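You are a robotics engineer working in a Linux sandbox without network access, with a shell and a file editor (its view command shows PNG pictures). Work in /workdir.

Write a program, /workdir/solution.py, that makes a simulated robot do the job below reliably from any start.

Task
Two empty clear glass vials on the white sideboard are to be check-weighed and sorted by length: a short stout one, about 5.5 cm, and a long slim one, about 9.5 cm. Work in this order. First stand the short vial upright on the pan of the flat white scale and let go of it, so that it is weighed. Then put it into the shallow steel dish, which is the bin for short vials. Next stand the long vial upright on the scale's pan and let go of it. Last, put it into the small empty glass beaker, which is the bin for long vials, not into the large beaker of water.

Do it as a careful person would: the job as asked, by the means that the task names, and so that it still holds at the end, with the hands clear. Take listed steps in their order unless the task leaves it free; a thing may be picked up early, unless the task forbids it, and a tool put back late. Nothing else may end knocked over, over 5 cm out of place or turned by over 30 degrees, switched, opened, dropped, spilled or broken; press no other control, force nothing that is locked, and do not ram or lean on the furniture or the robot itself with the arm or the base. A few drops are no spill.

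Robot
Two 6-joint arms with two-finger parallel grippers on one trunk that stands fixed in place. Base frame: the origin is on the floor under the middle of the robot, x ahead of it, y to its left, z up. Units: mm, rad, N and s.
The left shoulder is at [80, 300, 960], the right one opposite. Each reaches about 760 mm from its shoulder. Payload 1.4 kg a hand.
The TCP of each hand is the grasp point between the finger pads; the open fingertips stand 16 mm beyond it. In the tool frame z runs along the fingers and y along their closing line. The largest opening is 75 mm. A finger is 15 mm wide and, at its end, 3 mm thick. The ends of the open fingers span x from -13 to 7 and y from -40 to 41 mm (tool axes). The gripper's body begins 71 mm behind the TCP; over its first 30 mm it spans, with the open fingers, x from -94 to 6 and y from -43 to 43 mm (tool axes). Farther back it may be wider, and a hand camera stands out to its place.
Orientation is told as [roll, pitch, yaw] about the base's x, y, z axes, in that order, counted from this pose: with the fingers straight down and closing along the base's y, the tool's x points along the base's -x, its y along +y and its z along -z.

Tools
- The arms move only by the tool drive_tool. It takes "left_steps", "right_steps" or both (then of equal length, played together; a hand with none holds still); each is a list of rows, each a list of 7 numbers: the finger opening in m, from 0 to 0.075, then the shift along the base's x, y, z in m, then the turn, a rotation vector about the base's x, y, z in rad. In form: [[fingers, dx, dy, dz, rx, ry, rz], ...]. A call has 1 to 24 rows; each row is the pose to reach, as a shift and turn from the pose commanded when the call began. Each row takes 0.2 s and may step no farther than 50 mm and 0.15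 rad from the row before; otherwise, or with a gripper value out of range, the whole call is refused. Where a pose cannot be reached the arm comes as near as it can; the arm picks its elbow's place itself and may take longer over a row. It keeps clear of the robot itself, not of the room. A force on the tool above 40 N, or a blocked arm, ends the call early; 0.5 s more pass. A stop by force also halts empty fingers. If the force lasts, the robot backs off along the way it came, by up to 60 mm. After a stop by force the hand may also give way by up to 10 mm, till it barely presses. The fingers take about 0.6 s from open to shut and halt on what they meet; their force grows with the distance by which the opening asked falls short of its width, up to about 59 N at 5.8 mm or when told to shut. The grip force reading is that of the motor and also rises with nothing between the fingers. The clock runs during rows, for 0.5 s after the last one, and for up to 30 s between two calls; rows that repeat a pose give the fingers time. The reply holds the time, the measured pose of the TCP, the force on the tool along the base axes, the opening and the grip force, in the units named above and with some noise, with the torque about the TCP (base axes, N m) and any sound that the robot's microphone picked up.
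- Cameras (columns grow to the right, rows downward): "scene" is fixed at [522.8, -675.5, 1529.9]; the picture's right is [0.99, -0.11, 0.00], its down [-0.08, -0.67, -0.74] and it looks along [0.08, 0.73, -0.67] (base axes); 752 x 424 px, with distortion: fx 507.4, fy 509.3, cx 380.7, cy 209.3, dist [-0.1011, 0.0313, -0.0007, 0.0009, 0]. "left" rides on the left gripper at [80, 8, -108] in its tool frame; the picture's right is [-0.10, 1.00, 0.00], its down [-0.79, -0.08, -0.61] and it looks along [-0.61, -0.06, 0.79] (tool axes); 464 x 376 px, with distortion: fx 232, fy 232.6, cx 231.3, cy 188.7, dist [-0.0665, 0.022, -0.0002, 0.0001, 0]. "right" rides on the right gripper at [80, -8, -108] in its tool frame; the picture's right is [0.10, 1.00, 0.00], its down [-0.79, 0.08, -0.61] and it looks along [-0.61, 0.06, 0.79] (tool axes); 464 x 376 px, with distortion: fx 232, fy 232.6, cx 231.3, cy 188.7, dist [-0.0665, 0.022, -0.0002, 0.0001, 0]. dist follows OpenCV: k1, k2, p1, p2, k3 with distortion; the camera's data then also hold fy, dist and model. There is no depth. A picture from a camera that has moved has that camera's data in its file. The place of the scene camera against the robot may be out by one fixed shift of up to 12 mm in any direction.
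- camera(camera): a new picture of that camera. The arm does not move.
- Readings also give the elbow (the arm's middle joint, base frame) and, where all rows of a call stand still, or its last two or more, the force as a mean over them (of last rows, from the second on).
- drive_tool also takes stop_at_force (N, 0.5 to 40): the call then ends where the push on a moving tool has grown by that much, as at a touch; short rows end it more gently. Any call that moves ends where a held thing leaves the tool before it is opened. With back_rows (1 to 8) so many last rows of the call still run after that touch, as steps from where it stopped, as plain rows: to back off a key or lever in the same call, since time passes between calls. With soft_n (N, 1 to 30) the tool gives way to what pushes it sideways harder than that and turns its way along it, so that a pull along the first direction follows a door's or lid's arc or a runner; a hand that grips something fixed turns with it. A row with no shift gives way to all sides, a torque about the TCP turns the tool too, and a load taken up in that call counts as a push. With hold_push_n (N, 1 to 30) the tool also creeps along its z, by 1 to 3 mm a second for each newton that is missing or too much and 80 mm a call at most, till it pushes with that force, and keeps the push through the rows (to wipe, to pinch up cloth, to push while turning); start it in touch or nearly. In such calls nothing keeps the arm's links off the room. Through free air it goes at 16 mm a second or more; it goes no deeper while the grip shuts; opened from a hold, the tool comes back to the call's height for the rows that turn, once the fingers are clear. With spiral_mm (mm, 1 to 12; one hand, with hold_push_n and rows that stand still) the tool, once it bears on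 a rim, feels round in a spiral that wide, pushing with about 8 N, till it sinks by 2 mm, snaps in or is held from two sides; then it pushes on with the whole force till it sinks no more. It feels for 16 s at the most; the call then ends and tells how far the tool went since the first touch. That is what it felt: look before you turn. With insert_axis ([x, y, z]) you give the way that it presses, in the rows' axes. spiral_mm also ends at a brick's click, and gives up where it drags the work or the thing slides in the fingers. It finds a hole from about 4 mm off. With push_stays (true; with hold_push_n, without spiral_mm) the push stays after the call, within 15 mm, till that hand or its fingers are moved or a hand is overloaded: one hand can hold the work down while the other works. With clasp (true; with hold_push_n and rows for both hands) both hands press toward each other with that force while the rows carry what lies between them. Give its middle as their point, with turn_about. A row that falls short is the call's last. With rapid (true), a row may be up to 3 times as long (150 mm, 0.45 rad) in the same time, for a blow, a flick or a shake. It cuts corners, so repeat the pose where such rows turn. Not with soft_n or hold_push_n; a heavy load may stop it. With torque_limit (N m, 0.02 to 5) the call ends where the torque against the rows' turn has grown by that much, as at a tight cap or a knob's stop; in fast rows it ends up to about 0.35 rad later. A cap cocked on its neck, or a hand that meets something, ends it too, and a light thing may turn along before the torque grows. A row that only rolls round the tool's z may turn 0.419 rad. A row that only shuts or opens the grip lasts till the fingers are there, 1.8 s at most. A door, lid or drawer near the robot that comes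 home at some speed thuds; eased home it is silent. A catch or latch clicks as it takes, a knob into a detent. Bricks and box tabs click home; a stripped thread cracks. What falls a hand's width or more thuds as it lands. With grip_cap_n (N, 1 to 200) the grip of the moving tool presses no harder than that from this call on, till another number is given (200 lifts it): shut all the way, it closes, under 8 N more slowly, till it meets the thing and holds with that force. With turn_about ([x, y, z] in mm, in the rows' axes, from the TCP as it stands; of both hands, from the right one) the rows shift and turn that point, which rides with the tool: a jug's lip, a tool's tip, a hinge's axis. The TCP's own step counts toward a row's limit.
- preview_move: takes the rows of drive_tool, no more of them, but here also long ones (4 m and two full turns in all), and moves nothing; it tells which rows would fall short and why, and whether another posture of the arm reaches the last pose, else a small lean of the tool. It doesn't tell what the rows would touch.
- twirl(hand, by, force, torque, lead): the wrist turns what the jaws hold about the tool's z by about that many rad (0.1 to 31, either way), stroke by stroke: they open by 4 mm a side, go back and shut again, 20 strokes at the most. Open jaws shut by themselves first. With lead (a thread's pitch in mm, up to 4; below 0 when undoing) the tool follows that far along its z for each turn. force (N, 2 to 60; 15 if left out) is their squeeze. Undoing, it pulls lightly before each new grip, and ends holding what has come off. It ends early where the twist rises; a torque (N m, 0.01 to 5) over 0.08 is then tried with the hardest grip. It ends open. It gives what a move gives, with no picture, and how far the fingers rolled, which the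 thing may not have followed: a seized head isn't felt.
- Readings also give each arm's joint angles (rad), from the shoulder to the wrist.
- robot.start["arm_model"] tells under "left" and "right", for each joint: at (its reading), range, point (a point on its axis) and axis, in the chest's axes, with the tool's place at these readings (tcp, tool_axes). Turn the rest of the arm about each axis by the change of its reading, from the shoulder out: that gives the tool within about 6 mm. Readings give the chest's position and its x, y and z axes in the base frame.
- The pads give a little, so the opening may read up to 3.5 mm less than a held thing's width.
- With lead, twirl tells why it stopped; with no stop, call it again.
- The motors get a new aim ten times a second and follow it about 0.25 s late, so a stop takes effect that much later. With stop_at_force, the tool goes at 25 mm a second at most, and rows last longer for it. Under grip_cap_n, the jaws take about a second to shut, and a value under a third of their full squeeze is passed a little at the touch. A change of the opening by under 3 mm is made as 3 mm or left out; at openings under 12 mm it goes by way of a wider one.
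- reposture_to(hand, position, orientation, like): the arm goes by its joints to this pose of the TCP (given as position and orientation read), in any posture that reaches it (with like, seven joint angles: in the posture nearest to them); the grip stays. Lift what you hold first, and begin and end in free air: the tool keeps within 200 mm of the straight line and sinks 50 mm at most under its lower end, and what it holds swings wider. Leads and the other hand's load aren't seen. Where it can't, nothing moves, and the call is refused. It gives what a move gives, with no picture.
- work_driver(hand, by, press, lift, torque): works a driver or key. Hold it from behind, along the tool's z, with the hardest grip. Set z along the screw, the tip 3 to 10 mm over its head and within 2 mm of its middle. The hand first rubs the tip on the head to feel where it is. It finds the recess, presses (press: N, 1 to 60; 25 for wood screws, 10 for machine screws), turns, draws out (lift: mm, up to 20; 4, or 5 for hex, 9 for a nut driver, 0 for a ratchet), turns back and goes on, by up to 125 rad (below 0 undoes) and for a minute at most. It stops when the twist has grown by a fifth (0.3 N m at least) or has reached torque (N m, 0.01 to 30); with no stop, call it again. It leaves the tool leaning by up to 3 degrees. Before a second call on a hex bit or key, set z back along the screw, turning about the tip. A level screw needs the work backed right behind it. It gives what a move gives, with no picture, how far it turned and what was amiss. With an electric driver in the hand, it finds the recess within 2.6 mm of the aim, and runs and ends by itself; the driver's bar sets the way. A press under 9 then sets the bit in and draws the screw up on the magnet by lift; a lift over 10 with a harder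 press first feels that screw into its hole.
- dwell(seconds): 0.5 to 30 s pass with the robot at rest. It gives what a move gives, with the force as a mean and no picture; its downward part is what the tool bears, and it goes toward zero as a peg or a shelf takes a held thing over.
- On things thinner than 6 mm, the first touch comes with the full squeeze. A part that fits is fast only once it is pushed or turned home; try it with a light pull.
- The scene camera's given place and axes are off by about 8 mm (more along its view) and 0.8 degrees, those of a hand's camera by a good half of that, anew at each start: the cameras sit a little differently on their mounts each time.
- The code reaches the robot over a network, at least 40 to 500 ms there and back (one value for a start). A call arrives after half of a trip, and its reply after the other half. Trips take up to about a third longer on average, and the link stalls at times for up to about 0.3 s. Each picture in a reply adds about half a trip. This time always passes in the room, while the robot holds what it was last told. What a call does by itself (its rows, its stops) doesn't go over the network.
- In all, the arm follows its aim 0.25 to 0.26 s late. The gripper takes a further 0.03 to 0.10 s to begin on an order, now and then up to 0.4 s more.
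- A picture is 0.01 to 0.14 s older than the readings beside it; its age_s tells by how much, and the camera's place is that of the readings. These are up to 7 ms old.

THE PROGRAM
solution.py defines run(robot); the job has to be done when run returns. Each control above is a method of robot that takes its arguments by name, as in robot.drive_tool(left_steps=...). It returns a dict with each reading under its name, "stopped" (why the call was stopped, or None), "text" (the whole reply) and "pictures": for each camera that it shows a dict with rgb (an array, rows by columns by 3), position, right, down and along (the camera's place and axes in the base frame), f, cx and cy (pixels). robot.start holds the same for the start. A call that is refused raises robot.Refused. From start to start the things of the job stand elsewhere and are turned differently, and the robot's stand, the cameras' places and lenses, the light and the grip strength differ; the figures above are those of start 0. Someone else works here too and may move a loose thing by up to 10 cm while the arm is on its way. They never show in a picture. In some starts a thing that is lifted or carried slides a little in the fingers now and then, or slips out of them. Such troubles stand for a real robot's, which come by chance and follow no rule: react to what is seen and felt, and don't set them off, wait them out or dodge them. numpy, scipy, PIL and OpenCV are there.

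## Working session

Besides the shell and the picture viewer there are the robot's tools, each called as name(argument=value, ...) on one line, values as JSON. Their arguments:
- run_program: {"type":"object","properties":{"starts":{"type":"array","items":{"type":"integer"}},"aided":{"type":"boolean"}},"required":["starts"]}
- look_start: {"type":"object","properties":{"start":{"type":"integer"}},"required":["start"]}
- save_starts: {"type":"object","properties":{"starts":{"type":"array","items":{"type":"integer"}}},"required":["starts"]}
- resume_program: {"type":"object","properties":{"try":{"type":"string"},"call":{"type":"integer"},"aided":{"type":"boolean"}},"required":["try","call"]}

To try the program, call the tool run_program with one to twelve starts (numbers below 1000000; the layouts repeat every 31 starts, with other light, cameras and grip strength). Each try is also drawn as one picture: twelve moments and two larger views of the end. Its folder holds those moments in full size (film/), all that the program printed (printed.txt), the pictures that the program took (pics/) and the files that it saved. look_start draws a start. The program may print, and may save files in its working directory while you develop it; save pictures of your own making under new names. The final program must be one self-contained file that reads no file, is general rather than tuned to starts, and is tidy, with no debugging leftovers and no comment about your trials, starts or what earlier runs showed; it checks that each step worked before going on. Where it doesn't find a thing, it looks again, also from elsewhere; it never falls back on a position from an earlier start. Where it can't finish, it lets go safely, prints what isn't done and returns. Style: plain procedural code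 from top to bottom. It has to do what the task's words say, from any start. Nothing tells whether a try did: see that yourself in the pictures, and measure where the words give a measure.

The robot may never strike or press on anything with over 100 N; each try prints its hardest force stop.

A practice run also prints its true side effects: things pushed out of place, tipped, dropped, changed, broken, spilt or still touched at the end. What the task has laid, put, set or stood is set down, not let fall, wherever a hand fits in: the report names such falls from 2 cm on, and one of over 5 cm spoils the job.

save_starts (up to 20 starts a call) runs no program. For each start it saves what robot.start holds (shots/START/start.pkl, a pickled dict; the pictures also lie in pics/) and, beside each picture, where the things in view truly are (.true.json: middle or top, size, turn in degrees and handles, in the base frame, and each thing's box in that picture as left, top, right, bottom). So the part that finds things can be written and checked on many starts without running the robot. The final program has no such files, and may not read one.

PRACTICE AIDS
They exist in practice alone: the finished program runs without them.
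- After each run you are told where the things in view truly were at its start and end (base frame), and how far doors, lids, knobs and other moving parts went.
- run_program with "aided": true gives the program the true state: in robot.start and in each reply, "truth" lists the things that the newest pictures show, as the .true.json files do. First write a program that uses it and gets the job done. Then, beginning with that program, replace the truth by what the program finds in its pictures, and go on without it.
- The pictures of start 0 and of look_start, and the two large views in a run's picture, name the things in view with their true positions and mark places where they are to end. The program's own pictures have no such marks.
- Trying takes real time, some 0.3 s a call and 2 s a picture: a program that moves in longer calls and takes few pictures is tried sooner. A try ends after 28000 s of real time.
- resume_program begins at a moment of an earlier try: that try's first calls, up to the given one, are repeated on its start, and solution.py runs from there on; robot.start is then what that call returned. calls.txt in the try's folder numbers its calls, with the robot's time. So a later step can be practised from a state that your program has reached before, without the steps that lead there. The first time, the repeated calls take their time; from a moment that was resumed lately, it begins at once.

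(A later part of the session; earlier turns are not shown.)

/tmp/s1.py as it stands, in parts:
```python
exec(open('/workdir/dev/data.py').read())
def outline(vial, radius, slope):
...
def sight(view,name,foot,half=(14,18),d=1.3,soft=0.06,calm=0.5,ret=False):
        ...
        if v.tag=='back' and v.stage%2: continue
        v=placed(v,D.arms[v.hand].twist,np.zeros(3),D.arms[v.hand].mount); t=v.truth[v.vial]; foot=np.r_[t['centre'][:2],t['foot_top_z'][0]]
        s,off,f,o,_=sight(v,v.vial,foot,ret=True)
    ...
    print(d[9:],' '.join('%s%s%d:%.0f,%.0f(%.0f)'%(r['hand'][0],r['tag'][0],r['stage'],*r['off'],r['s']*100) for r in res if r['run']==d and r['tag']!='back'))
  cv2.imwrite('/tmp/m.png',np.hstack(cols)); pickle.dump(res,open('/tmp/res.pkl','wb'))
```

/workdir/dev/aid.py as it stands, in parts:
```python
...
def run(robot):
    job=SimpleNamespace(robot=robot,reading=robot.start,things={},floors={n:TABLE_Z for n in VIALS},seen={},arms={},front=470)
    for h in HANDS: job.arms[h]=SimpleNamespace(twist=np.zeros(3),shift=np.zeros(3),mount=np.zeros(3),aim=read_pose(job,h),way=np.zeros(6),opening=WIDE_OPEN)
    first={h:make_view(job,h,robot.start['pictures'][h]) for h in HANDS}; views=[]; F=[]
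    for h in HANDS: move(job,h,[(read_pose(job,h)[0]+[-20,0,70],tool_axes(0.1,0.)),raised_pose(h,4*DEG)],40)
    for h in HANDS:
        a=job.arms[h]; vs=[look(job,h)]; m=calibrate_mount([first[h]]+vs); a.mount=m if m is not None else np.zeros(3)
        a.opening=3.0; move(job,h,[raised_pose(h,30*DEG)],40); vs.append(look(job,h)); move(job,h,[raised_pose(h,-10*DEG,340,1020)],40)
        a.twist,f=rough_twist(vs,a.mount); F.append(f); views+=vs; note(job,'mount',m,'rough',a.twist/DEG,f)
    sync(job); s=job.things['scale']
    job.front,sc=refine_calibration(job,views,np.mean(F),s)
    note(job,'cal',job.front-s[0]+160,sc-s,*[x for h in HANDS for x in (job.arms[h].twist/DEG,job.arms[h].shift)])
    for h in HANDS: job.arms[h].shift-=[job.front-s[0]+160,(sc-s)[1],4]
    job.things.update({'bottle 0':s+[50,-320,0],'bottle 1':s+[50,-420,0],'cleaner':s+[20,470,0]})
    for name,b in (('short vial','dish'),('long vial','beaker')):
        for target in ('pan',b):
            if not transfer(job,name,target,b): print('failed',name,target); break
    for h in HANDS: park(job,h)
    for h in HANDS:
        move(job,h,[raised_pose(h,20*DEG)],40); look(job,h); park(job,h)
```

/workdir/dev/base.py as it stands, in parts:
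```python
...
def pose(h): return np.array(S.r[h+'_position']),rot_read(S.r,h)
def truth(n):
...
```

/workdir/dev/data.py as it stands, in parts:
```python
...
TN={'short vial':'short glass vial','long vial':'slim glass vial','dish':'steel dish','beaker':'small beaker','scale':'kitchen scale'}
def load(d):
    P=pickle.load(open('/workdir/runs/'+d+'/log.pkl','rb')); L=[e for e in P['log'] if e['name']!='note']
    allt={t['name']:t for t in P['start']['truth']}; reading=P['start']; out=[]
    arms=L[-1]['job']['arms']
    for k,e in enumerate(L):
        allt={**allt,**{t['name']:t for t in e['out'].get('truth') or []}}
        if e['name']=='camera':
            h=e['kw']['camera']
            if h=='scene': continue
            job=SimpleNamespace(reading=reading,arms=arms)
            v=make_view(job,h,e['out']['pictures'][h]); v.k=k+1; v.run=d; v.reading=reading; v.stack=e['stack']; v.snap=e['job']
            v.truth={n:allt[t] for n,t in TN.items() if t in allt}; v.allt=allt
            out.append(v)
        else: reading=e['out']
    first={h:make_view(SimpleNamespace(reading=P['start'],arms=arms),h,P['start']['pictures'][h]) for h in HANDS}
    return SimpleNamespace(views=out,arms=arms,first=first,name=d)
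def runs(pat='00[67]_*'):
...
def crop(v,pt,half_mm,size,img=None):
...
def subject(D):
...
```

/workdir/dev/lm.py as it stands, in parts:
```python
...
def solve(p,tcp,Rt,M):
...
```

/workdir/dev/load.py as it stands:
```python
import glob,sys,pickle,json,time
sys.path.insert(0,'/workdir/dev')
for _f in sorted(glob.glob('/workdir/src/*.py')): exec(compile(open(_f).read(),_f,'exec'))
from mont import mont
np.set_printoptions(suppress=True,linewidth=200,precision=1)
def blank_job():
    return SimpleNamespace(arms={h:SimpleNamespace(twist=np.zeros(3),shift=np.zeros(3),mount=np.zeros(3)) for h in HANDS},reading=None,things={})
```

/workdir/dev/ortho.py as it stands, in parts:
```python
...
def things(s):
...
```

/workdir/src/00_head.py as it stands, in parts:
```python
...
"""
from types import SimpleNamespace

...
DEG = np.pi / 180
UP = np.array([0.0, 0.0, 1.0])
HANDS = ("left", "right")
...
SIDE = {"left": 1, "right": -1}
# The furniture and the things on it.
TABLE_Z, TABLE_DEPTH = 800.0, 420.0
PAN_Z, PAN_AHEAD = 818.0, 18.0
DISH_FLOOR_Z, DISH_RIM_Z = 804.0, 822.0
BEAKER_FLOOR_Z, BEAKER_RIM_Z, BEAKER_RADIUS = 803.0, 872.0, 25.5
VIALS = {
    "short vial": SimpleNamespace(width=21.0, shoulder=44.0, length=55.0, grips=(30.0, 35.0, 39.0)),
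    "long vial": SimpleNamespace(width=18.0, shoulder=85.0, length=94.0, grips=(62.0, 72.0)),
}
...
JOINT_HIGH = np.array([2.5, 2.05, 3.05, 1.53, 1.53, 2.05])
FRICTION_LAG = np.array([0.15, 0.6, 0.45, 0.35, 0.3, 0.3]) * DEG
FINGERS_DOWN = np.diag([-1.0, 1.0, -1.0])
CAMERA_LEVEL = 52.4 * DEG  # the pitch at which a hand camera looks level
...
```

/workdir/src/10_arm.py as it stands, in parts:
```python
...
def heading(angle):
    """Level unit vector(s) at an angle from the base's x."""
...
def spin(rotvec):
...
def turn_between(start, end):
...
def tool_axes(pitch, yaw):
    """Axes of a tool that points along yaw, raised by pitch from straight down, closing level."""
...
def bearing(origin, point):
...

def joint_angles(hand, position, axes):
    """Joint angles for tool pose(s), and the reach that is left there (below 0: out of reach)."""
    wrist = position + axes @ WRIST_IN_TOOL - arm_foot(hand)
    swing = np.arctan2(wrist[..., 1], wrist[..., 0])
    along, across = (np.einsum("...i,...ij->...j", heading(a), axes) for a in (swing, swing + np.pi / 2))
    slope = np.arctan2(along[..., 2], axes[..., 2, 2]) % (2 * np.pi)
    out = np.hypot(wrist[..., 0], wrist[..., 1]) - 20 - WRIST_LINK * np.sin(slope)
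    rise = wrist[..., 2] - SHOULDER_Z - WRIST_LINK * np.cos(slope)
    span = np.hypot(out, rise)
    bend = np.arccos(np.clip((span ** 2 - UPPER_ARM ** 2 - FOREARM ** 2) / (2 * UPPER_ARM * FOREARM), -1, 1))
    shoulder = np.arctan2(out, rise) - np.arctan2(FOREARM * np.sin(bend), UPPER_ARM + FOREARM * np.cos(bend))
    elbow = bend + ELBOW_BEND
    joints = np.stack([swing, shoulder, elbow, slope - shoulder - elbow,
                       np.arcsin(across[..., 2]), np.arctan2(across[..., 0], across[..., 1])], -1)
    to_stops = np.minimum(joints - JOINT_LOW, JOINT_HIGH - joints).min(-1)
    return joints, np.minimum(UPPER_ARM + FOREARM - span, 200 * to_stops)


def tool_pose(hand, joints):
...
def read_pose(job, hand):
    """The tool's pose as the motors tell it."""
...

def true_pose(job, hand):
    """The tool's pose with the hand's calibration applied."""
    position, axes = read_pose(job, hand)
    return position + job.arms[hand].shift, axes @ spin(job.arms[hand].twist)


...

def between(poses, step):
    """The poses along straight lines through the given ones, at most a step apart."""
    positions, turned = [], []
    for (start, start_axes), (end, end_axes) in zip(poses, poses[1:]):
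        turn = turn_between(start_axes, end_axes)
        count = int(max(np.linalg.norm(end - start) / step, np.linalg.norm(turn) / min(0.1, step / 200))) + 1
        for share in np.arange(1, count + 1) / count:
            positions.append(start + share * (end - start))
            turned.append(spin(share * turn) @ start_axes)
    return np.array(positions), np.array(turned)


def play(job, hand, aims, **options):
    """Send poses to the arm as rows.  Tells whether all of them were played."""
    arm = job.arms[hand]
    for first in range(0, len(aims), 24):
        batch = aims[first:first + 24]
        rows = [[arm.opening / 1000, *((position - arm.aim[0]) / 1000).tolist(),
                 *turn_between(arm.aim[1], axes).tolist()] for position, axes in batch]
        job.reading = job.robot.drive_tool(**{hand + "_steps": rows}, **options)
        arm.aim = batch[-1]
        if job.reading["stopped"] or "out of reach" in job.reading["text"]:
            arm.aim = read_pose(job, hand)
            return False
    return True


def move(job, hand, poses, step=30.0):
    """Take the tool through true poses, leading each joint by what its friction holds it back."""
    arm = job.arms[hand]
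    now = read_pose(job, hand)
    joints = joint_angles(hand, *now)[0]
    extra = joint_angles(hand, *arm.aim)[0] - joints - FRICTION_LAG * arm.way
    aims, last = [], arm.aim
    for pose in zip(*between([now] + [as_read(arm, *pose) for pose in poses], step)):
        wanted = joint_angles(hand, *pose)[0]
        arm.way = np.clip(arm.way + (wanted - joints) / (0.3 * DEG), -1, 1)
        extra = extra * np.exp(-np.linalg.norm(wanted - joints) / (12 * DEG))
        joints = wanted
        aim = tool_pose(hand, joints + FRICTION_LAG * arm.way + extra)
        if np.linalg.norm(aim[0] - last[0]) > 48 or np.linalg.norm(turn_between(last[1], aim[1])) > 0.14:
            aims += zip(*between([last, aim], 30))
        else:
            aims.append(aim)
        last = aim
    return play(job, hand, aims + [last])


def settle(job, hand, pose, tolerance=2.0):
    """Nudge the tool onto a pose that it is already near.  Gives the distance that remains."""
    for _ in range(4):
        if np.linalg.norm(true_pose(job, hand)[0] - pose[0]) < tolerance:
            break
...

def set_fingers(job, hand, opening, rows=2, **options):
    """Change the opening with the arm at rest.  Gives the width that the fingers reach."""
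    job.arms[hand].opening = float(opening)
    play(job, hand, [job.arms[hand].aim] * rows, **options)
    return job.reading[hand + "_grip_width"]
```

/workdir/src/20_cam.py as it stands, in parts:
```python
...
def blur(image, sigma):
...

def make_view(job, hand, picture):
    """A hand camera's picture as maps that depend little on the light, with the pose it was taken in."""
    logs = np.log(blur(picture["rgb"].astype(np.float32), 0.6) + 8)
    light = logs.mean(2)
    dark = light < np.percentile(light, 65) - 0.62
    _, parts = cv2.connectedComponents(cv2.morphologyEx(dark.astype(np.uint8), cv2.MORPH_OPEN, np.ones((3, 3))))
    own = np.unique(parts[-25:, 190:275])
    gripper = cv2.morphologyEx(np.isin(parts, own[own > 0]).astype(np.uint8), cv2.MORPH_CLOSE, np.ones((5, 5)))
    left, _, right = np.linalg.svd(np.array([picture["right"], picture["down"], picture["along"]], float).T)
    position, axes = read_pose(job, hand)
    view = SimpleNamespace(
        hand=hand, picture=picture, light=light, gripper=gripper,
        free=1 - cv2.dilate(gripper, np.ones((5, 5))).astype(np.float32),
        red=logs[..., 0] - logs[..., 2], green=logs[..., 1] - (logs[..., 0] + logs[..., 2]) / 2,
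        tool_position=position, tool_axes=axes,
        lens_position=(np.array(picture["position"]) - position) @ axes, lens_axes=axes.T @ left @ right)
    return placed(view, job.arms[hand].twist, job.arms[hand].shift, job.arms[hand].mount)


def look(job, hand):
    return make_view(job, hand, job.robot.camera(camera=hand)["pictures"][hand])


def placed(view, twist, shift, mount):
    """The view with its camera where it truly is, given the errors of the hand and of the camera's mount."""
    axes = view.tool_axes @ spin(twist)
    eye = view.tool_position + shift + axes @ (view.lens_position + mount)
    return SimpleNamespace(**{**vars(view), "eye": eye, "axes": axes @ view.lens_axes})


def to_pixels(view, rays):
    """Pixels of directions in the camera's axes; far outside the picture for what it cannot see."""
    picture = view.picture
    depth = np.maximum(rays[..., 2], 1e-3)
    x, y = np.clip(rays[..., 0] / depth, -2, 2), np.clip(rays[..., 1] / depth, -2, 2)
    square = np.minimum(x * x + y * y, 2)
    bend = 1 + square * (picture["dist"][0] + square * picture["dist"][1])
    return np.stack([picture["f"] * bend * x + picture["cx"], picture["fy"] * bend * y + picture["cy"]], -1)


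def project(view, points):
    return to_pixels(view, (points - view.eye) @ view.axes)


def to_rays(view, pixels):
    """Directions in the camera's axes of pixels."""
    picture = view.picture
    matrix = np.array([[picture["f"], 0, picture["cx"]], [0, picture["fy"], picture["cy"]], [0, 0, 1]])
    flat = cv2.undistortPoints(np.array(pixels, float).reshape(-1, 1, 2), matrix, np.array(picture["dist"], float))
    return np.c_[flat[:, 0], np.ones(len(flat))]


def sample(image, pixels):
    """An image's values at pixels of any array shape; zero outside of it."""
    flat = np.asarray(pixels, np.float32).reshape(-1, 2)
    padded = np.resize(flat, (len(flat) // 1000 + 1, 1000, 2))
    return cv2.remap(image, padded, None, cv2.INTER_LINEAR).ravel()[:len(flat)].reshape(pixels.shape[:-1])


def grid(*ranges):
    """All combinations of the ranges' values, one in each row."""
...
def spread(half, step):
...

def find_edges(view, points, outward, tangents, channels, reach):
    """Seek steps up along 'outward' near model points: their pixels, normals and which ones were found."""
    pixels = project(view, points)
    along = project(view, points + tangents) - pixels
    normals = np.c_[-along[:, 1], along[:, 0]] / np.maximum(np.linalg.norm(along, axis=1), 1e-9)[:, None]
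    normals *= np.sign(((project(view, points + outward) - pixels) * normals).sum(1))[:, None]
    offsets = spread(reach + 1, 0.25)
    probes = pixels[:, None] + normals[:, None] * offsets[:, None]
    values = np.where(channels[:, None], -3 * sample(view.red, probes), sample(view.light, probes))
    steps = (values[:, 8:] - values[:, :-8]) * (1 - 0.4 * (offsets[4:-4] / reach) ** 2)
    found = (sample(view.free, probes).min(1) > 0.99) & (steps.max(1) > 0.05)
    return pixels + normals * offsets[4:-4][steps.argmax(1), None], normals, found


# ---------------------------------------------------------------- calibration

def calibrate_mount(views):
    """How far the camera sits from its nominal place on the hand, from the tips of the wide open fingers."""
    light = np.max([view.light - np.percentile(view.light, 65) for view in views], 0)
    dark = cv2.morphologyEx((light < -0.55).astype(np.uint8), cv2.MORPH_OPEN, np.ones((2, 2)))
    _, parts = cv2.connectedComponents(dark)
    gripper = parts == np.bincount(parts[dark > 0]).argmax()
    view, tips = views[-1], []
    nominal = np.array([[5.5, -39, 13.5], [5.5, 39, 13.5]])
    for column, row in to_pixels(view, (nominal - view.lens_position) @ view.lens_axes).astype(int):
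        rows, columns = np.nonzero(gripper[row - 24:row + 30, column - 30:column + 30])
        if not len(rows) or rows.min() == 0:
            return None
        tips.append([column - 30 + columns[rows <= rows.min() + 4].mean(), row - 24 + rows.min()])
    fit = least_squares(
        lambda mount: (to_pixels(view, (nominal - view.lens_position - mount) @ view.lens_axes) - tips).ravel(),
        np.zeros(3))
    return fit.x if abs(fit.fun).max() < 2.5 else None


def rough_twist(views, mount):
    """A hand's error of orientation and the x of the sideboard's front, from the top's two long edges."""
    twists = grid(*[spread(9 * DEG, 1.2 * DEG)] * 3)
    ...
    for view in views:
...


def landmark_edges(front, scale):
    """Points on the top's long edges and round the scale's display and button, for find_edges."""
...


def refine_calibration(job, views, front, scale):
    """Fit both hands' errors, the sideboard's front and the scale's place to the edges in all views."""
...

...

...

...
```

```bash
cd /workdir
cp /tmp/s1.py dev/s1.py; cat > /tmp/s3.py <<'E'
exec(open('/workdir/dev/data.py').read())
np.set_printoptions(precision=1)
res=pickle.load(open('/tmp/res.pkl','rb')); out=[]
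for d in runs():
    D=subject(load(d)); V={v.k:v for v in D.views}; s=D.views[0].truth['scale']['centre']; sc=np.array([s[0]+2,s[1],0.]); front=s[0]-160.
    for h in HANDS:
        a=D.arms[h]; sv=[v for v in D.views if v.tag=='survey' and v.hand==h]
        M=landmark_edges(front,sc); obs=[]
        for v in sv[:2]:
            # edges found with the fitted calibration of the run
            c=[e for e in pickle.load(open('/workdir/runs/'+d+'/log.pkl','rb'))['log'] if e['name']=='note' and e['text'].startswith('cal')][0]['text']
            nums=np.array(c.replace('[',' ').replace(']',' ').split()[1:],float); i=HANDS.index(h)
            vv=placed(v,nums[4+6*i:7+6*i]*DEG,nums[7+6*i:10+6*i],a.mount)
            obs.append((v,find_edges(vv,*landmark_edges(front+nums[0],np.array([s[0]+nums[1],s[1]+nums[2],0])),3)))
        pts=[]
        for r in res:
            if r['run']==d and r['hand']==h and r['s']>0.45:
                v=placed(V[r['k']],a.twist,np.zeros(3),a.mount); t=v.truth[v.vial]; foot=np.r_[t['centre'][:2],t['foot_top_z'][0]]
                B=np.array([heading(bearing(v.eye,foot)+np.pi/2),UP]); P=foot+VIALS[v.vial].shoulder*UP
                pts.append((v,P,project(v,P+r['off']@B),v.tag))
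        strip=lambda v:SimpleNamespace(hand=v.hand,picture={k:x for k,x in v.picture.items() if k!='rgb'},tool_position=v.tool_position,tool_axes=v.tool_axes,lens_position=v.lens_position,lens_axes=v.lens_axes)
        out.append(dict(run=d,h=h,M=M[0],obs=[(strip(v),e) for v,e in obs],pts=[(strip(v),P,p,t) for v,P,p,t in pts],mount=a.mount,tw=a.twist,first=strip(D.first[h])))
pickle.dump(out,open('/tmp/ba.pkl','wb'))
E
python3 /tmp/s3.py; cat > /tmp/s4.py <<'E'
exec(open('/workdir/dev/load.py').read())
B=pickle.load(open('/tmp/ba.pkl','rb'))
def cam(v,dj,shift,mount,rot=np.zeros(3)):
    q=joint_angles(v.hand,v.tool_position,v.tool_axes)[0]; p0,A0=tool_pose(v.hand,q); p,A=tool_pose(v.hand,q+dj*DEG)
    A=A@A0.T@v.tool_axes; p=v.tool_position+p-p0+shift
    return SimpleNamespace(picture=v.picture,eye=p+A@(v.lens_position+mount),axes=A@v.lens_axes@spin(rot*DEG)),p
for b in B:
    if len(b['pts'])<8: continue
    def f(x):
        r=[]
        for v,(px,n,ok) in b['obs']: r.append(((project(cam(v,x[:6],x[6:9],b['mount'],x[9:12])[0],b['M'])-px)*n).sum(1)[ok]*0.5)
        for v,P,p,t in b['pts']: r.append((project(cam(v,x[:6],x[6:9],b['mount'],x[9:12])[0],P)-p)/1.2)
        return np.r_[np.concatenate(r),x[:6]/[1,1,1,4,4,4],x[6:9]/20,x[9:12]/0.3]
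    s=least_squares(f,np.zeros(12),loss='soft_l1'); x=s.x; n=len(b['pts'])*2
    e0=cam(b['first'],x[:6],x[6:9],b['mount'])[1]-b['first'].tool_position
    es=cam(b['obs'][0][0],x[:6],x[6:9],b['mount'])[1]-b['obs'][0][0].tool_position
    print(b['run'][9:].ljust(2),b['h'][0],'dj',x[:6],'shift',x[6:9],'err@start',e0,'@survey',es,'tw',b['tw']/DEG,'res %.1f'%np.std(s.fun[-12-n:-12]*1.2))
E
python3 /tmp/s4.py | tr -s ' '
```

```text
0 r dj [ 0.2 0.3 0.7 0.1 -0.3 -0. ] shift [-0.4 -0.4 3.4] err@start [-4.7 -0.3 -0.8] @survey [-1.3 -0.3 -2. ] tw [ 0.2 -0.2 -0.3] res 1.7
11 r dj [-0.2 0.8 -0.6 2.7 0.9 1. ] shift [ 8. -3.2 -2.7] err@start [-1. -1. -2.5] @survey [-0.4 -1.7 -6.7] tw [-0.9 2.6 1.2] res 2.1
18 r dj [ 0.9 -0.1 1.1 -2.4 -3.6 4.9] shift [-7.9 1.4 3.3] err@start [-3.3 0.1 -1.5] @survey [-0.2 1.2 1.1] tw [ 2.8 -2.8 4. ] res 2.6
26 r dj [ 1.6 0.1 0.7 3.7 -5.1 -1.2] shift [13.4 4.2 -3.2] err@start [-5.3 -2.4 -2.2] @survey [-2.7 -2.6 -9.1] tw [ 4.7 2.7 -2.6] res 2.2
30 r dj [-0.3 0.2 0.7 -2.5 1.6 1.1] shift [-10.8 -3.9 3.4] err@start [-3.9 -0.2 -1.6] @survey [-1.5 0.2 1.7] tw [-2.2 -3.2 1. ] res 2.2
8 r dj [ 0.1 0.8 0.4 2.3 -0.5 -0.9] shift [5.9 0.6 2.4] err@start [-7.1 -0.9 -1.1] @survey [-3. -1.5 -6. ] tw [ 0.3 2. -1.2] res 1.2
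9 r dj [ 0.2 -0. 1.6 -3.8 -0.3 0.1] shift [-14. -1.8 7.7] err@start [-6.7 -1.4 -0.5] @survey [-1.8 -0.3 3.8] tw [-0.2 -3.5 -0.4] res 1.6
```

```bash
cd /workdir; cat > /tmp/s5.py <<'E'
exec(open('/workdir/dev/load.py').read())
from scipy.sparse import lil_matrix
np.set_printoptions(precision=2)
B=pickle.load(open('/tmp/ba.pkl','rb'))
for b in B:
    for v in [o[0] for o in b['obs']]+[p[0] for p in b['pts']]+[b['first']]:
        v.q=joint_angles(v.hand,v.tool_position,v.tool_axes)[0]; v.p0,v.A0=tool_pose(v.hand,v.q)
def cam(v,dj,shift,mount,first):
    p,A=tool_pose(v.hand,v.q+dj*DEG); p1=tool_pose(v.hand,first.q+dj*DEG)[0]-first.p0
    A=A@v.A0.T@v.tool_axes; p=v.tool_position+p-v.p0+shift-p1
    return SimpleNamespace(picture=v.picture,eye=p+A@(v.lens_position+mount),axes=A@v.lens_axes)
SD=np.array([.7,.5,.7,3.5,3.5,3.5])
def resid(b,x,g,close=True):
    # g: mean dj(1,2,3), shift(3), mount bias(3), back edge, lcd x, vial dz
    sd=SIDE[b['h']]; dj=x[:6]+[0,g[0],g[1],0,0,0]; sh=g[3:6]*[1,sd,1]+x[6:9]; m=b['mount']+g[6:9]*[1,1,1]
    M=b['M'].copy(); n=(M[:,0]>M[:,0].max()-1); M[n,0]+=g[9]; M[-36:,0]+=g[10]; r=[]
    for v,(px,nn,ok) in b['obs']: r.append(((project(cam(v,dj,sh,m,b['first']),M)-px)*nn).sum(1)[ok]*0.5)
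    c=[(project(cam(v,dj,sh,m,b['first']),P+g[11]*UP)-p)/1.5 for v,P,p,t in b['pts']]
    if close=='only': return np.array([cc*1.5*np.linalg.norm(P-v.tool_position-v.tool_axes@v.lens_position)/232 for cc,(v,P,p,t) in zip(c,b['pts'])]).reshape(-1,2)
    return np.r_[np.concatenate(r+(c if close else [])),x[:6]/SD,x[6:9]/1.5]
def jac(f,x):
    f0=f(x); return f0,np.array([(f(x+0.01*e)-f0)/0.01 for e in np.eye(len(x))]).T
g=np.zeros(12); X=np.zeros((len(B),9))
for i,b in enumerate(B): X[i,3:6]=b['tw'][[1,0,2]]/DEG*[1,-1,1]
GS=np.array([1,1,1,5,3,5,3,3,3,5,3,2.])
for it in range(5):
    H=np.diag(1/GS**2); r=-g/GS**2; keep=[]
    for i,b in enumerate(B):
        f0,J=jac(lambda y:resid(b,y[:9],y[9:]),np.r_[X[i],g]); w=1/np.sqrt(1+(f0/1.5)**2); w[-9:]=1; J=J*w[:,None]; f0=f0*w
        A=np.linalg.inv(J[:,:9].T@J[:,:9]); C=J[:,:9].T@J[:,9:]; u=-J[:,:9].T@f0
        H+=J[:,9:].T@J[:,9:]-C.T@A@C; r+=-J[:,9:].T@f0-C.T@A@u; keep.append((A,C,u))
    dg=np.linalg.solve(H,r); g+=dg
    for i,(A,C,u) in enumerate(keep): X[i]+=A@(u-C@dg)
print('g',g,'\nsd',np.sqrt(np.diag(np.linalg.inv(H)))); print('X mean',X.mean(0),'sd',X.std(0))
E=np.vstack([resid(b,x,g,'only') for b,x in zip(B,X)]); print('in-sample mad',1.48*np.median(abs(E),0))
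for gg,name in((g,'fitted'),(g*0,'zero')):
    E=[];T=[]
    for b,x in zip(B,X):
        x=least_squares(lambda y:resid(b,y,gg,False),x,loss='soft_l1').x; E.append(resid(b,x,gg,'only')); T+=[p[3] for p in b['pts']]
    E=np.vstack(E);T=np.array(T)
    for t in('high','standoff','open'): print(name,t,'mean',E[T==t].mean(0),'sd',E[T==t].std(0),'max',abs(E[T==t]).max(0))
E
python3 /tmp/s5.py; cp /tmp/s5.py dev/bundle.py
```

```text
g [ 0.88  0.76  0.    0.37  1.05  2.7   2.65  1.24 -2.68 -6.39  0.32  2.28] 
sd [0.16 0.3  1.   0.77 0.48 1.9  1.26 0.5  1.54 1.08 0.21 0.78]
X mean [ 0.    0.01  0.01 -1.47 -0.25  0.27  0.   -0.09  0.01] sd [0.51 0.26 0.18 2.1  1.64 2.03 0.76 1.1  0.71]
in-sample mad [1.52 0.98]
fitted high mean [-0.35 -0.35] sd [4.33 3.26] max [22.18 11.87]
fitted standoff mean [ 0.84 -0.12] sd [4.46 1.88] max [18.35  6.05]
fitted open mean [0.65 0.29] sd [3.96 1.81] max [16.89  4.94]
zero high mean [-0.86 -6.06] sd [4.57 3.72] max [22.   17.86]
zero standoff mean [ 0.42 -5.27] sd [4.25 2.41] max [18.03 11.38]
zero open mean [ 0.14 -4.82] sd [3.79 2.62] max [16.44 10.24]
```

```bash
cd /workdir; sed -i 's/^GS=.*/GS=np.array([1,1,.01,.01,.01,.01,3,3,3,5,.01,2.])/' /tmp/s5.py; cat >> /tmp/s5.py <<'E'
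for b,x in zip(B,X):
    y=least_squares(lambda y:resid(b,y,g,False),x,loss='soft_l1').x; e=resid(b,y,g,'only')
    if len(e) and abs(e[:,0]).max()>6: print(b['run'],b['h'],e[:,0].round(),(y-x)[:6],[int(o[1][2][-36:].sum()) for o in b['obs']])
E
python3 /tmp/s5.py | grep -v ^zero
```

```text
g [ 0.76  1.04  0.    0.    0.    0.    1.43  0.73 -4.38 -7.98  0.    1.58] 
sd [0.16 0.27 0.01 0.01 0.01 0.01 0.81 0.45 0.47 0.8  0.01 0.55]
X mean [ 0.06  0.01  0.02 -1.56 -0.25  0.31  0.07 -0.13  0.04] sd [0.5  0.26 0.19 2.12 1.64 2.03 0.77 1.15 0.72]
in-sample mad [1.47 1.  ]
fitted high mean [-0.47 -0.52] sd [4.37 3.27] max [22.39 12.  ]
fitted standoff mean [ 0.69 -0.02] sd [4.39 1.91] max [18.63  6.05]
fitted open mean [0.48 0.19] sd [3.92 1.82] max [17.07  4.92]
007_start19 right [-6. -0.  1.  0.  1.] [ 0.04  0.06  0.07 -0.13 -0.01  0.03] [36, 36]
007_start26 left [-13. -12. -13. -10.  -7.  -4.] [ 0.9   0.48 -0.04 -0.5  -0.91  0.99] [31, 29]
007_start8 left [22. 19. 17.] [-0.73 -0.72  0.41  0.27  0.76 -0.88] [23, 22]
```

```bash
cd /workdir
cp -r src /tmp/src_old; mkdir -p dev/old; cp src/*.py dev/old/
python3 - <<'E'
import re
s=open('src/00_head.py').read()
s=s.replace("from types import SimpleNamespace","import re\nfrom types import SimpleNamespace")
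s=s.replace("TABLE_Z, TABLE_DEPTH = 800.0, 420.0","TABLE_Z, TABLE_DEPTH = 800.0, 412.0")
s=s.replace("shoulder=44.0, length=55.0, grips=(30.0, 35.0, 39.0)","shoulder=45.0, length=55.0, grips=(27.0, 32.0, 37.0)")
s=s.replace("shoulder=85.0, length=94.0, grips=(62.0, 72.0)","shoulder=85.5, length=94.0, grips=(57.0, 67.0, 73.0)")
s=s.replace("FRICTION_LAG = np.array([0.15, 0.6, 0.45, 0.35, 0.3, 0.3]) * DEG\n","""JOINT_SAG = np.array([0.0, 0.75, 1.0, 0.0, 0.0, 0.0]) * DEG  # how far the joints usually lie from their readings
JOINT_SCATTER = np.array([0.6, 0.4, 0.5, 3.5, 3.5, 3.5]) * DEG
""")
open('src/00_head.py','w').write(s)

s=open('src/10_arm.py').read()
s=s.replace('''def joint_angles(hand, position, axes):
    """Joint angles for tool pose(s), and the reach that is left there (below 0: out of reach)."""''','''def joint_angles(hand, position, axes, offsets=0.0):
    """Joint readings for tool pose(s), and the reach that is left there (below 0: out of reach)."""''')
s=s.replace("np.arctan2(across[..., 0], across[..., 1])], -1)\n","np.arctan2(across[..., 0], across[..., 1])], -1) - offsets\n")
a=s.index("def true_pose"); b=s.index("def between")
s=s[:a]+'''def read_joints(job, hand):
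    return joint_angles(hand, *read_pose(job, hand))[0]


def corrected_pose(arm, joints, offsets):
    """Where the tool is when its joints lie off their readings.  At the arm's first pose its place reads true."""
    position, axes = tool_pose(arm.hand, joints + offsets)
    return position + anchor_shift(arm, offsets), axes


def anchor_shift(arm, offsets):
    return tool_pose(arm.hand, arm.first_joints)[0] - tool_pose(arm.hand, arm.first_joints + offsets)[0]


def true_pose(job, hand):
    return corrected_pose(job.arms[hand], read_joints(job, hand), job.arms[hand].offsets)


def solve(job, hand, position, axes):
    """The joint readings at true pose(s) of the tool, and the reach that is left there."""
    arm = job.arms[hand]
    return joint_angles(hand, position - anchor_shift(arm, arm.offsets), axes, arm.offsets)


'''+s[b:]
a=s.index("def play"); b=s.index("def set_fingers")
s=s[:a]+'''def play(job, hand, aims, **options):
    """Send poses to the arm as rows.  Tells whether all of them were played."""
    arm = job.arms[hand]
    for first in range(0, len(aims), 24):
        batch = aims[first:first + 24]
        rows = [[arm.opening / 1000, *((position - arm.aim[0]) / 1000).tolist(),
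                 *turn_between(arm.aim[1], axes).tolist()] for position, axes in batch]
        job.reading = job.robot.drive_tool(**{hand + "_steps": rows}, **options)
        short = re.search(r"out of reach.*?\\(row (\\d+).*?short by ([\\d.]+) mm", job.reading["text"])
        if short and not job.reading["stopped"] and float(short[2]) < 3:
            arm.aim = batch[int(short[1]) - 1]
            return False
        if job.reading["stopped"] or "out of reach" in job.reading["text"]:
            arm.aim = read_pose(job, hand)
            return False
        arm.aim = batch[-1]
    return True


def friction_lag(joints, way):
    """How far friction keeps the joints behind their aim, for their ways of turning from -1 to 1."""
    band = np.array([0.12, 0.45 + 0.6 * np.sin(max(joints[1], 0)), 0.45, 0.35, 0.3, 0.3])
    return (band * way - [0, 0.1, 0.12, 0.05, 0, 0]) * DEG


def move(job, hand, poses, step=30.0):
    """Take the tool through true poses, leading each joint by what its friction holds it back."""
    arm = job.arms[hand]
    joints = read_joints(job, hand)
    surplus = joint_angles(hand, *arm.aim)[0] - joints - friction_lag(joints, arm.way)
    aims, last = [], arm.aim
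    for wanted in solve(job, hand, *between([true_pose(job, hand)] + poses, step))[0]:
        way = np.clip(arm.way + (wanted - joints) / (0.3 * DEG), -1, 1)
        surplus *= np.exp(-np.linalg.norm(wanted - joints) / (12 * DEG) - 1.5 * abs(way - arm.way).max())
        joints, arm.way = wanted, way
        aim = tool_pose(hand, joints + friction_lag(joints, way) + surplus)
        if np.linalg.norm(aim[0] - last[0]) > 48 or np.linalg.norm(turn_between(last[1], aim[1])) > 0.14:
            aims += zip(*between([last, aim], 30))
        else:
            aims.append(aim)
        last = aim
    return play(job, hand, aims + [last])


def nudge(job, hand, shift):
    """Shift the arm's aim a little.  Unlike a led move, this never overshoots."""
    position, axes = job.arms[hand].aim
    return play(job, hand, [(position + np.clip(shift, -12, 12), axes)] * 2)


def settle(job, hand, position, tolerance=2.5):
    """Nudge the tool onto a place that it has come near from above.  Gives the shift that remains."""
    for _ in range(3):
        error = position - true_pose(job, hand)[0]
        if np.hypot(*error[:2]) < tolerance and -tolerance < error[2] < 2 * tolerance:
            break
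        nudge(job, hand, error)
    return position - true_pose(job, hand)[0]


'''+s[b:]
open('src/10_arm.py','w').write(s)

s=open('src/40_plan.py').read()
s=re.sub(r"joint_angles\(hand, \*as_read\(job\.arms\[hand\], (\w+), axes\)\)",r"solve(job, hand, \1, axes)",s)
s=s.replace("""- 10,
                  solve(""","- 10, solve(")
open('src/40_plan.py','w').write(s)

s=open('src/20_cam.py').read()
a=s.index("def make_view"); b=s.index("def to_pixels")
s=s[:a]+'''def make_view(job, hand, picture):
    """A hand camera's picture as maps that depend little on the light, with the pose it was taken in."""
    logs = np.log(blur(picture["rgb"].astype(np.float32), 0.6) + 8)
    light = logs.mean(2)
    dark = light < np.percentile(light, 65) - 0.62
    _, parts = cv2.connectedComponents(cv2.morphologyEx(dark.astype(np.uint8), cv2.MORPH_OPEN, np.ones((3, 3))))
    own = np.unique(parts[-25:, 190:275])
    gripper = cv2.morphologyEx(np.isin(parts, own[own > 0]).astype(np.uint8), cv2.MORPH_CLOSE, np.ones((5, 5)))
    left, _, right = np.linalg.svd(np.array([picture["right"], picture["down"], picture["along"]], float).T)
    position, axes = read_pose(job, hand)
    view = SimpleNamespace(
        arm=job.arms[hand], picture=picture, joints=read_joints(job, hand),
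        light=light, warmth=logs[..., 0] - logs[..., 2], redness=blur(logs[..., 0] - logs[..., 1], 0.8),
        free=1 - cv2.dilate(gripper, np.ones((5, 5))).astype(np.float32),
        lens_position=(np.array(picture["position"]) - position) @ axes, lens_axes=axes.T @ left @ right)
    return placed(view, view.arm.offsets)


def look(job, hand):
    return make_view(job, hand, job.robot.camera(camera=hand)["pictures"][hand])


def placed(view, offsets):
    """The view with its camera where it truly is, given the offsets of the arm's joints."""
    position, axes = corrected_pose(view.arm, view.joints, offsets)
    eye = position + axes @ (view.lens_position + view.arm.mount)
    return SimpleNamespace(**{**vars(view), "eye": eye, "axes": axes @ view.lens_axes})


'''+s[b:]
a=s.index("def to_rays"); b=s.index("def sample"); s=s[:a]+s[b:]
a=s.index("def find_edges"); cal=s[a:]; s=s[:a].rstrip()+"\n"
open('src/20_cam.py','w').write(s)
edges=cal[:cal.index("# -----")].replace("view.red","view.warmth")
mount=cal[cal.index("def calibrate_mount"):cal.index("def rough_twist")].replace("[[5.5, -39, 13.5], [5.5, 39, 13.5]]","[[4.6, -39.5, 12.9], [4.6, 40.9, 12.9]]").replace("return None","return np.zeros(3)").replace("else None","else np.zeros(3)")
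marks=cal[cal.index("def landmark_edges"):cal.index("def refine_calibration")]
open('src/35_cal.py','w').write("# ---------------------------------------------------------------- calibration\n\n"+mount+'''def rough_offsets(views):
    """The offsets of an arm's wrist joints and the x of the sideboard's front, from the top's two long edges."""
    wrists = grid(*[spread(9 * DEG, 1.2 * DEG)] * 3)
    fronts = np.arange(400.0, 620.0, 7.0)
    score = np.zeros((len(wrists), len(fronts))) - 0.004 * ((wrists / (6 * DEG)) ** 2).sum(1)[:, None]
    for view in views:
        base = placed(view, JOINT_SAG)
        probes = [placed(view, JOINT_SAG + DEG * joint) for joint in np.eye(6)[3:]]
        eyes = base.eye + wrists / DEG @ [probe.eye - base.eye for probe in probes]
        axes = spin(wrists / DEG @ [turn_between(base.axes, probe.axes) for probe in probes]) @ base.axes
        for image, depth, limit in ((3 * view.warmth, 0, 0.12), (view.light, TABLE_DEPTH, 0.2)):
            fall = np.clip(-7 * np.gradient(blur(image, 2.5), axis=0), -limit, limit) * (blur(view.free, 3) > 0.97)
            points = grid(fronts + depth, base.eye[1] + spread(400, 32), [TABLE_Z])
            rays = np.float32(points - eyes[:, None]) @ np.float32(axes)
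            score += sample(fall, to_pixels(view, rays)).reshape(len(wrists), len(fronts), -1).mean(2)
    best_wrist, best_front = np.unravel_index(score.argmax(), score.shape)
    return JOINT_SAG + np.r_[0, 0, 0, wrists[best_wrist]], fronts[best_front]


'''+edges+marks+'''def refine_offsets(job, views, scales):
    """Fit both arms' joint offsets, the sideboard's front and the scale's place to the edges in all views.

    For each view, 'scales' holds the place where the scale seems to stand in it.
    """
    def placed_by(values, view):
        return placed(view, values[4:].reshape(2, 6)[HANDS.index(view.arm.hand)] * DEG)

    def model(values):
        return landmark_edges(values[0], values[1:4] * [1, 1, DEG])

    def misfit(values):
        points = model(values)[0]
        gaps = [((project(placed_by(values, view), points) - pixels) * normals).sum(1)[found]
                for view, (pixels, normals, found) in zip(views, edges)]
        gaps = np.concatenate(gaps) / softness
        return np.r_[0.5 * softness * np.sign(gaps) * np.sqrt(np.log1p(gaps ** 2)),
                     ((values[4:].reshape(2, 6) * DEG - JOINT_SAG) / JOINT_SCATTER).ravel()]

    values = np.r_[job.front, job.things["scale"] / [1, 1, DEG],
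                   np.concatenate([job.arms[hand].offsets / DEG for hand in HANDS])]
    edges = [find_edges(view, *landmark_edges(job.front, scale), 5) for view, scale in zip(views, scales)]
    for softness, reach in ((6.0, 4), (1.6, 3), (1.2, 3), (1.2, 3)):
        values = least_squares(misfit, values, max_nfev=15).x
        edges = [find_edges(placed_by(values, view), *model(values), reach) for view in views]
    for hand, offsets in zip(HANDS, values[4:].reshape(2, 6)):
        job.arms[hand].offsets = offsets * DEG
    job.front, job.things["scale"] = values[0], values[1:4] * [1, 1, DEG]
''')
E
cat > src/30_find.py <<'E'
# ---------------------------------------------------------------- finding things by their outlines

def outline(rows, image, soft, calm=0.0, facing=False):
    """An outline whose inside is lower in a view's image by 'soft' or more, and whose outside is calm.

    A row holds a point, its outward normal and its weight.  With 'facing', x points away from the camera.
    """
    rows = np.array(rows, np.float32)
    return SimpleNamespace(points=rows[:, :3], normals=rows[:, 3:6], weights=rows[:, 6] / rows[:, 6].sum(),
                           image=image, soft=soft, calm=calm, facing=facing)


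def rectangle_rows(half_length, half_width, height, count, x=0.0):
    shares = np.linspace(-0.8, 0.8, count)
    return ([[x + side * half_length, share * half_width, height, side, 0, 0, 1] for side in (-1, 1) for share in shares]
            + [[x + share * half_length, side * half_width, height, 0, side, 0, 1] for side in (-1, 1) for share in shares])


def side_rows(radius, heights, weight=1.0):
    return [[0, side * radius, height, 0, side, 0, weight] for side in (-1, 1) for height in heights]


def end_rows(radius, height, shares, upper, weight=1.0):
    """Points on the upper or the lower arc of a column's silhouette."""
    way = 1 if upper else -1
    return [[way * radius * np.sqrt(1 - share ** 2), side * share * radius, height, 0.6 * way, 0, 0.8 * way, weight]
            for side in (-1, 1) for share in shares]


def vial_outline(name, widening=1.2):
    """A vial's silhouette, which is wider when a corner faces the camera."""
    vial = VIALS[name]
    radius = widening * vial.width / 2
    rows = (side_rows(radius, np.linspace(8, vial.shoulder - 2, 8), 1.25)
            + end_rows(radius, vial.shoulder + 1, (0.7, 0.88), True, 1.5) + end_rows(radius, 1, (0.45,), False, 0.5)
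            + side_rows(5, vial.length - np.array([0, 3])) + end_rows(5, vial.length + 1, (0.4,), True, 1.5))
    return outline(rows, "light", 0.06, calm=0.5, facing=True)


def column_outline(radius, bottom, top, image, soft, calm):
    rows = (side_rows(radius, np.linspace(bottom + 3, top - 3, 7))
            + end_rows(radius, top, (0.2, 0.6), True) + end_rows(radius, bottom, (0.2, 0.6), False))
    return outline(rows, image, soft, calm, facing=True)


def outlines(name):
    """The outlines that together make up a thing's looks, with heights from what it stands on."""
    if name in VIALS:
        return [vial_outline(name)]
    if name == "beaker":
        return [column_outline(BEAKER_RADIUS, 0, BEAKER_RIM_Z - TABLE_Z, "redness", 0.04, 0.5)]
    if name == "bottle":
        return [column_outline(20, 109, 127, "light", 0.8, 0.3)]
    if name == "cleaner":
        return [outline(rectangle_rows(62, 88, 120, 5), "redness", 0.4, 0.3)]
    if name == "dish":
        return [outline(rectangle_rows(70, 50, DISH_RIM_Z - TABLE_Z, 6), "light", 0.15, 0.6)]
    turns = heading(np.arange(8) * np.pi / 4)
    button = np.c_[[-86, -55, 19.7] + 9.5 * turns, turns, np.ones(8)]
    return [outline(rectangle_rows(12, 30, 18.3, 3, -85), "redness", 0.06, 0.3), outline(button, "light", 0.6, 0.3)]


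def evidence(view, shape, points, normals, reach):
    """For outlines laid out in the room: how clearly each shows, and what share of it is in sight."""
    pixels = project(view, points)
    outward = project(view, points + normals) - pixels
    outward *= reach / np.maximum(np.linalg.norm(outward, axis=-1, keepdims=True), 1e-6)
    probes = [pixels + steps * outward for steps in (-0.7, 1.0, 2.6)]
    inside, outside, beyond = (sample(getattr(view, shape.image), probe) for probe in probes)
    seen = (sample(view.free, probes[0]) > 0.99) & (sample(view.free, probes[2]) > 0.99)
    clear = np.tanh((outside - inside) / shape.soft) - shape.calm * np.tanh(abs(beyond - outside) / shape.soft)
    return (clear * seen) @ shape.weights, seen @ shape.weights


def match(view, shape, feet, yaws, reach):
    """The evidence for an upright thing at each of many places.  'reach' is the tolerance in pixels."""
    yaws = bearing(view.eye, feet) if shape.facing else np.broadcast_to(yaws, len(feet))
    frames = np.float32(np.stack([heading(yaws), heading(yaws + np.pi / 2), np.tile(UP, (len(feet), 1))], 1))
    local = shape.points.copy()
    if shape.facing:
        local[:, 0] *= np.sign(view.eye[2] - feet[0, 2] - local[:, 2])
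    points, normals = np.float32(feet[:, None]) + local @ frames, shape.normals @ frames
    if shape.standing:
        points[..., 2] = np.where(((points - view.eye) * normals).sum(-1) < 0, feet[0, 2], points[..., 2])
    return evidence(view, shape, points, normals, reach)
E
python3 - <<'E'
s=open('/workdir/src/30_find.py').read()
s=s.replace("calm=0.0, facing=False):","calm, facing=False, standing=False):").replace("facing=facing)","facing=facing, standing=standing)")
s=s.replace("With 'facing', x points away from the camera.\n","With 'facing', x points away from the camera.\n    With 'standing', the outline follows the foot where that is turned toward the camera.\n")
s=s.replace('"light", 0.15, 0.6)]','"light", 0.15, 0.6, standing=True)]')
open('/workdir/src/30_find.py','w').write(s)
s=open('/workdir/src/20_cam.py').read()
s=s.replace("(points - view.eye) @ view.axes)","np.asarray(points - view.eye.astype(points.dtype)) @ view.axes.astype(points.dtype))").replace("np.asarray(points - view.eye.astype(points.dtype))","(points - view.eye.astype(points.dtype))")
open('/workdir/src/20_cam.py','w').write(s)
s=open('/workdir/dev/load.py').read()
s=s[:s.index('def blank_job')]
open('/workdir/dev/load.py','w').write(s)
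s=open('/workdir/dev/data.py').read()
s=s.replace("arms=L[-1]['job']['arms']","""arms={h:SimpleNamespace(hand=h,first_joints=read_joints(SimpleNamespace(reading=P['start']),h),offsets=JOINT_SAG.copy(),mount=np.zeros(3)) for h in HANDS}
    if os.path.exists('/tmp/cal_%s.pkl'%d) and not raw: arms=pickle.load(open('/tmp/cal_%s.pkl'%d,'rb')).arms""").replace("def load(d):","def load(d,raw=False,most=999):").replace("            if h=='scene': continue","            if h=='scene' or len(out)>=most: continue").replace("v.k=k+1;","v.hand=h; v.k=k+1;")
open('/workdir/dev/data.py','w').write(s)
E
cat > /tmp/c1.py <<'E'
exec(open('/workdir/dev/data.py').read())
for d in runs():
    D=load(d,True,4); t0=time.time(); job=SimpleNamespace(arms=D.arms,things={}); V=[];F=[]
    for h in HANDS:
        vs=[v for v in D.views if v.hand==h]; a=D.arms[h]; a.mount=calibrate_mount([D.first[h],vs[0]]); a.offsets,f=rough_offsets(vs); F.append(f); V+=[placed(v,a.offsets) for v in vs]
    job.front=np.mean(F); s=np.array(V[0].truth['scale']['centre'][:2]); S=[];sc=[]
    G=grid(job.front+np.arange(100,300,3.),np.arange(-300,300,3.),[TABLE_Z])
    for v in V:
        e=sum(match(v,o,G,0.,2.0)[0] for o in outlines('scale'))/2; S.append(np.r_[G[e.argmax(),:2],0]); far=np.hypot(*(G[:,:2]-s).T)>40; sc.append((e.max(),e[far].max()))
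    job.things['scale']=np.median(S,0); refine_offsets(job,V,S)
    print(d[9:].ljust(2),'%.1fs'%(time.time()-t0),*['%s %.2f/%.2f'%((x[:2]-s).round(),*c) for x,c in zip(S,sc)],'-> %.1f'%(job.front-s[0]+160),job.things['scale']/[1,1,DEG]-[*s,0])
    pickle.dump(job,open('/tmp/cal_%s.pkl'%d,'wb'))
E
python3 /tmp/c1.py | tr -s ' '
```

```text
0 1.7s [ 16. -18.] 0.63/0.31 [ 10. -12.] 0.70/0.22 [4. 3.] 0.66/0.24 [0. 0.] 0.68/0.26 -> -1.0 [1. 0.5 0.6]
1 1.5s [ 6. -19.] 0.71/0.20 [ 6. -19.] 0.70/0.22 [ 3. -4.] 0.69/0.28 [9. 2.] 0.75/0.27 -> -0.2 [1.9 1.5 0.7]
10 1.5s [9. 4.] 0.63/0.22 [6. 1.] 0.64/0.28 [3. 1.] 0.63/0.23 [6. 4.] 0.68/0.24 -> -2.3 [-0.2 1.8 0.8]
11 1.6s [18. 2.] 0.68/0.27 [16. -1.] 0.76/0.29 [ 6. -4.] 0.59/0.26 [ 4. -7.] 0.72/0.24 -> -1.4 [ 0.3 -0.3 0.6]
18 1.6s [6. 6.] 0.54/0.22 [15. -9.] 0.60/0.26 [3. 3.] 0.68/0.25 [3. 3.] 0.67/0.25 -> -0.7 [1.4 0.7 0.3]
19 1.6s [ 6. -2.] 0.67/0.35 [ 6. -2.] 0.71/0.32 [3. 1.] 0.73/0.23 [6. 4.] 0.74/0.26 -> -1.9 [-0.2 0.6 0.7]
26 1.5s [15. -8.] 0.35/0.26 [ 9. -14.] 0.43/0.23 [12. 7.] 0.75/0.19 [ 9. 10.] 0.61/0.21 -> -1.1 [0.8 2.6 0.7]
30 1.7s [-3. 12.] 0.25/0.24 [ -9. -21.] 0.67/0.24 [ 6. -15.] 0.72/0.27 [ 9. -15.] 0.79/0.24 -> -0.3 [1.5 0.8 0.8]
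4 1.6s [ 0. -23.] 0.54/0.24 [ 0. -17.] 0.73/0.22 [10. -8.] 0.73/0.19 [10. -8.] 0.76/0.22 -> -0.1 [1.9 1.2 0.7]
6 1.5s [ 2. -4.] 0.71/0.31 [ 8. -13.] 0.73/0.21 [ 6. -1.] 0.66/0.25 [ 6. -1.] 0.66/0.26 -> -1.0 [ 1. -0.4 0.3]
7 1.5s [ 12. -15.] 0.48/0.25 [12. -9.] 0.29/0.26 [6. 0.] 0.74/0.28 [6. 0.] 0.66/0.29 -> -0.1 [1.5 1.9 0.9]
8 1.5s [ 7. -26.] 0.70/0.28 [ 4. -23.] 0.74/0.27 [ 4. -5.] 0.72/0.25 [10. -2.] 0.74/0.27 -> -0.9 [ 1.2 -0.1 0.7]
9 1.5s [-2. 7.] 0.61/0.30 [4. 1.] 0.67/0.28 [10. 4.] 0.73/0.26 [6. 4.] 0.71/0.26 -> -0.1 [1.8 1. 0.6]
```

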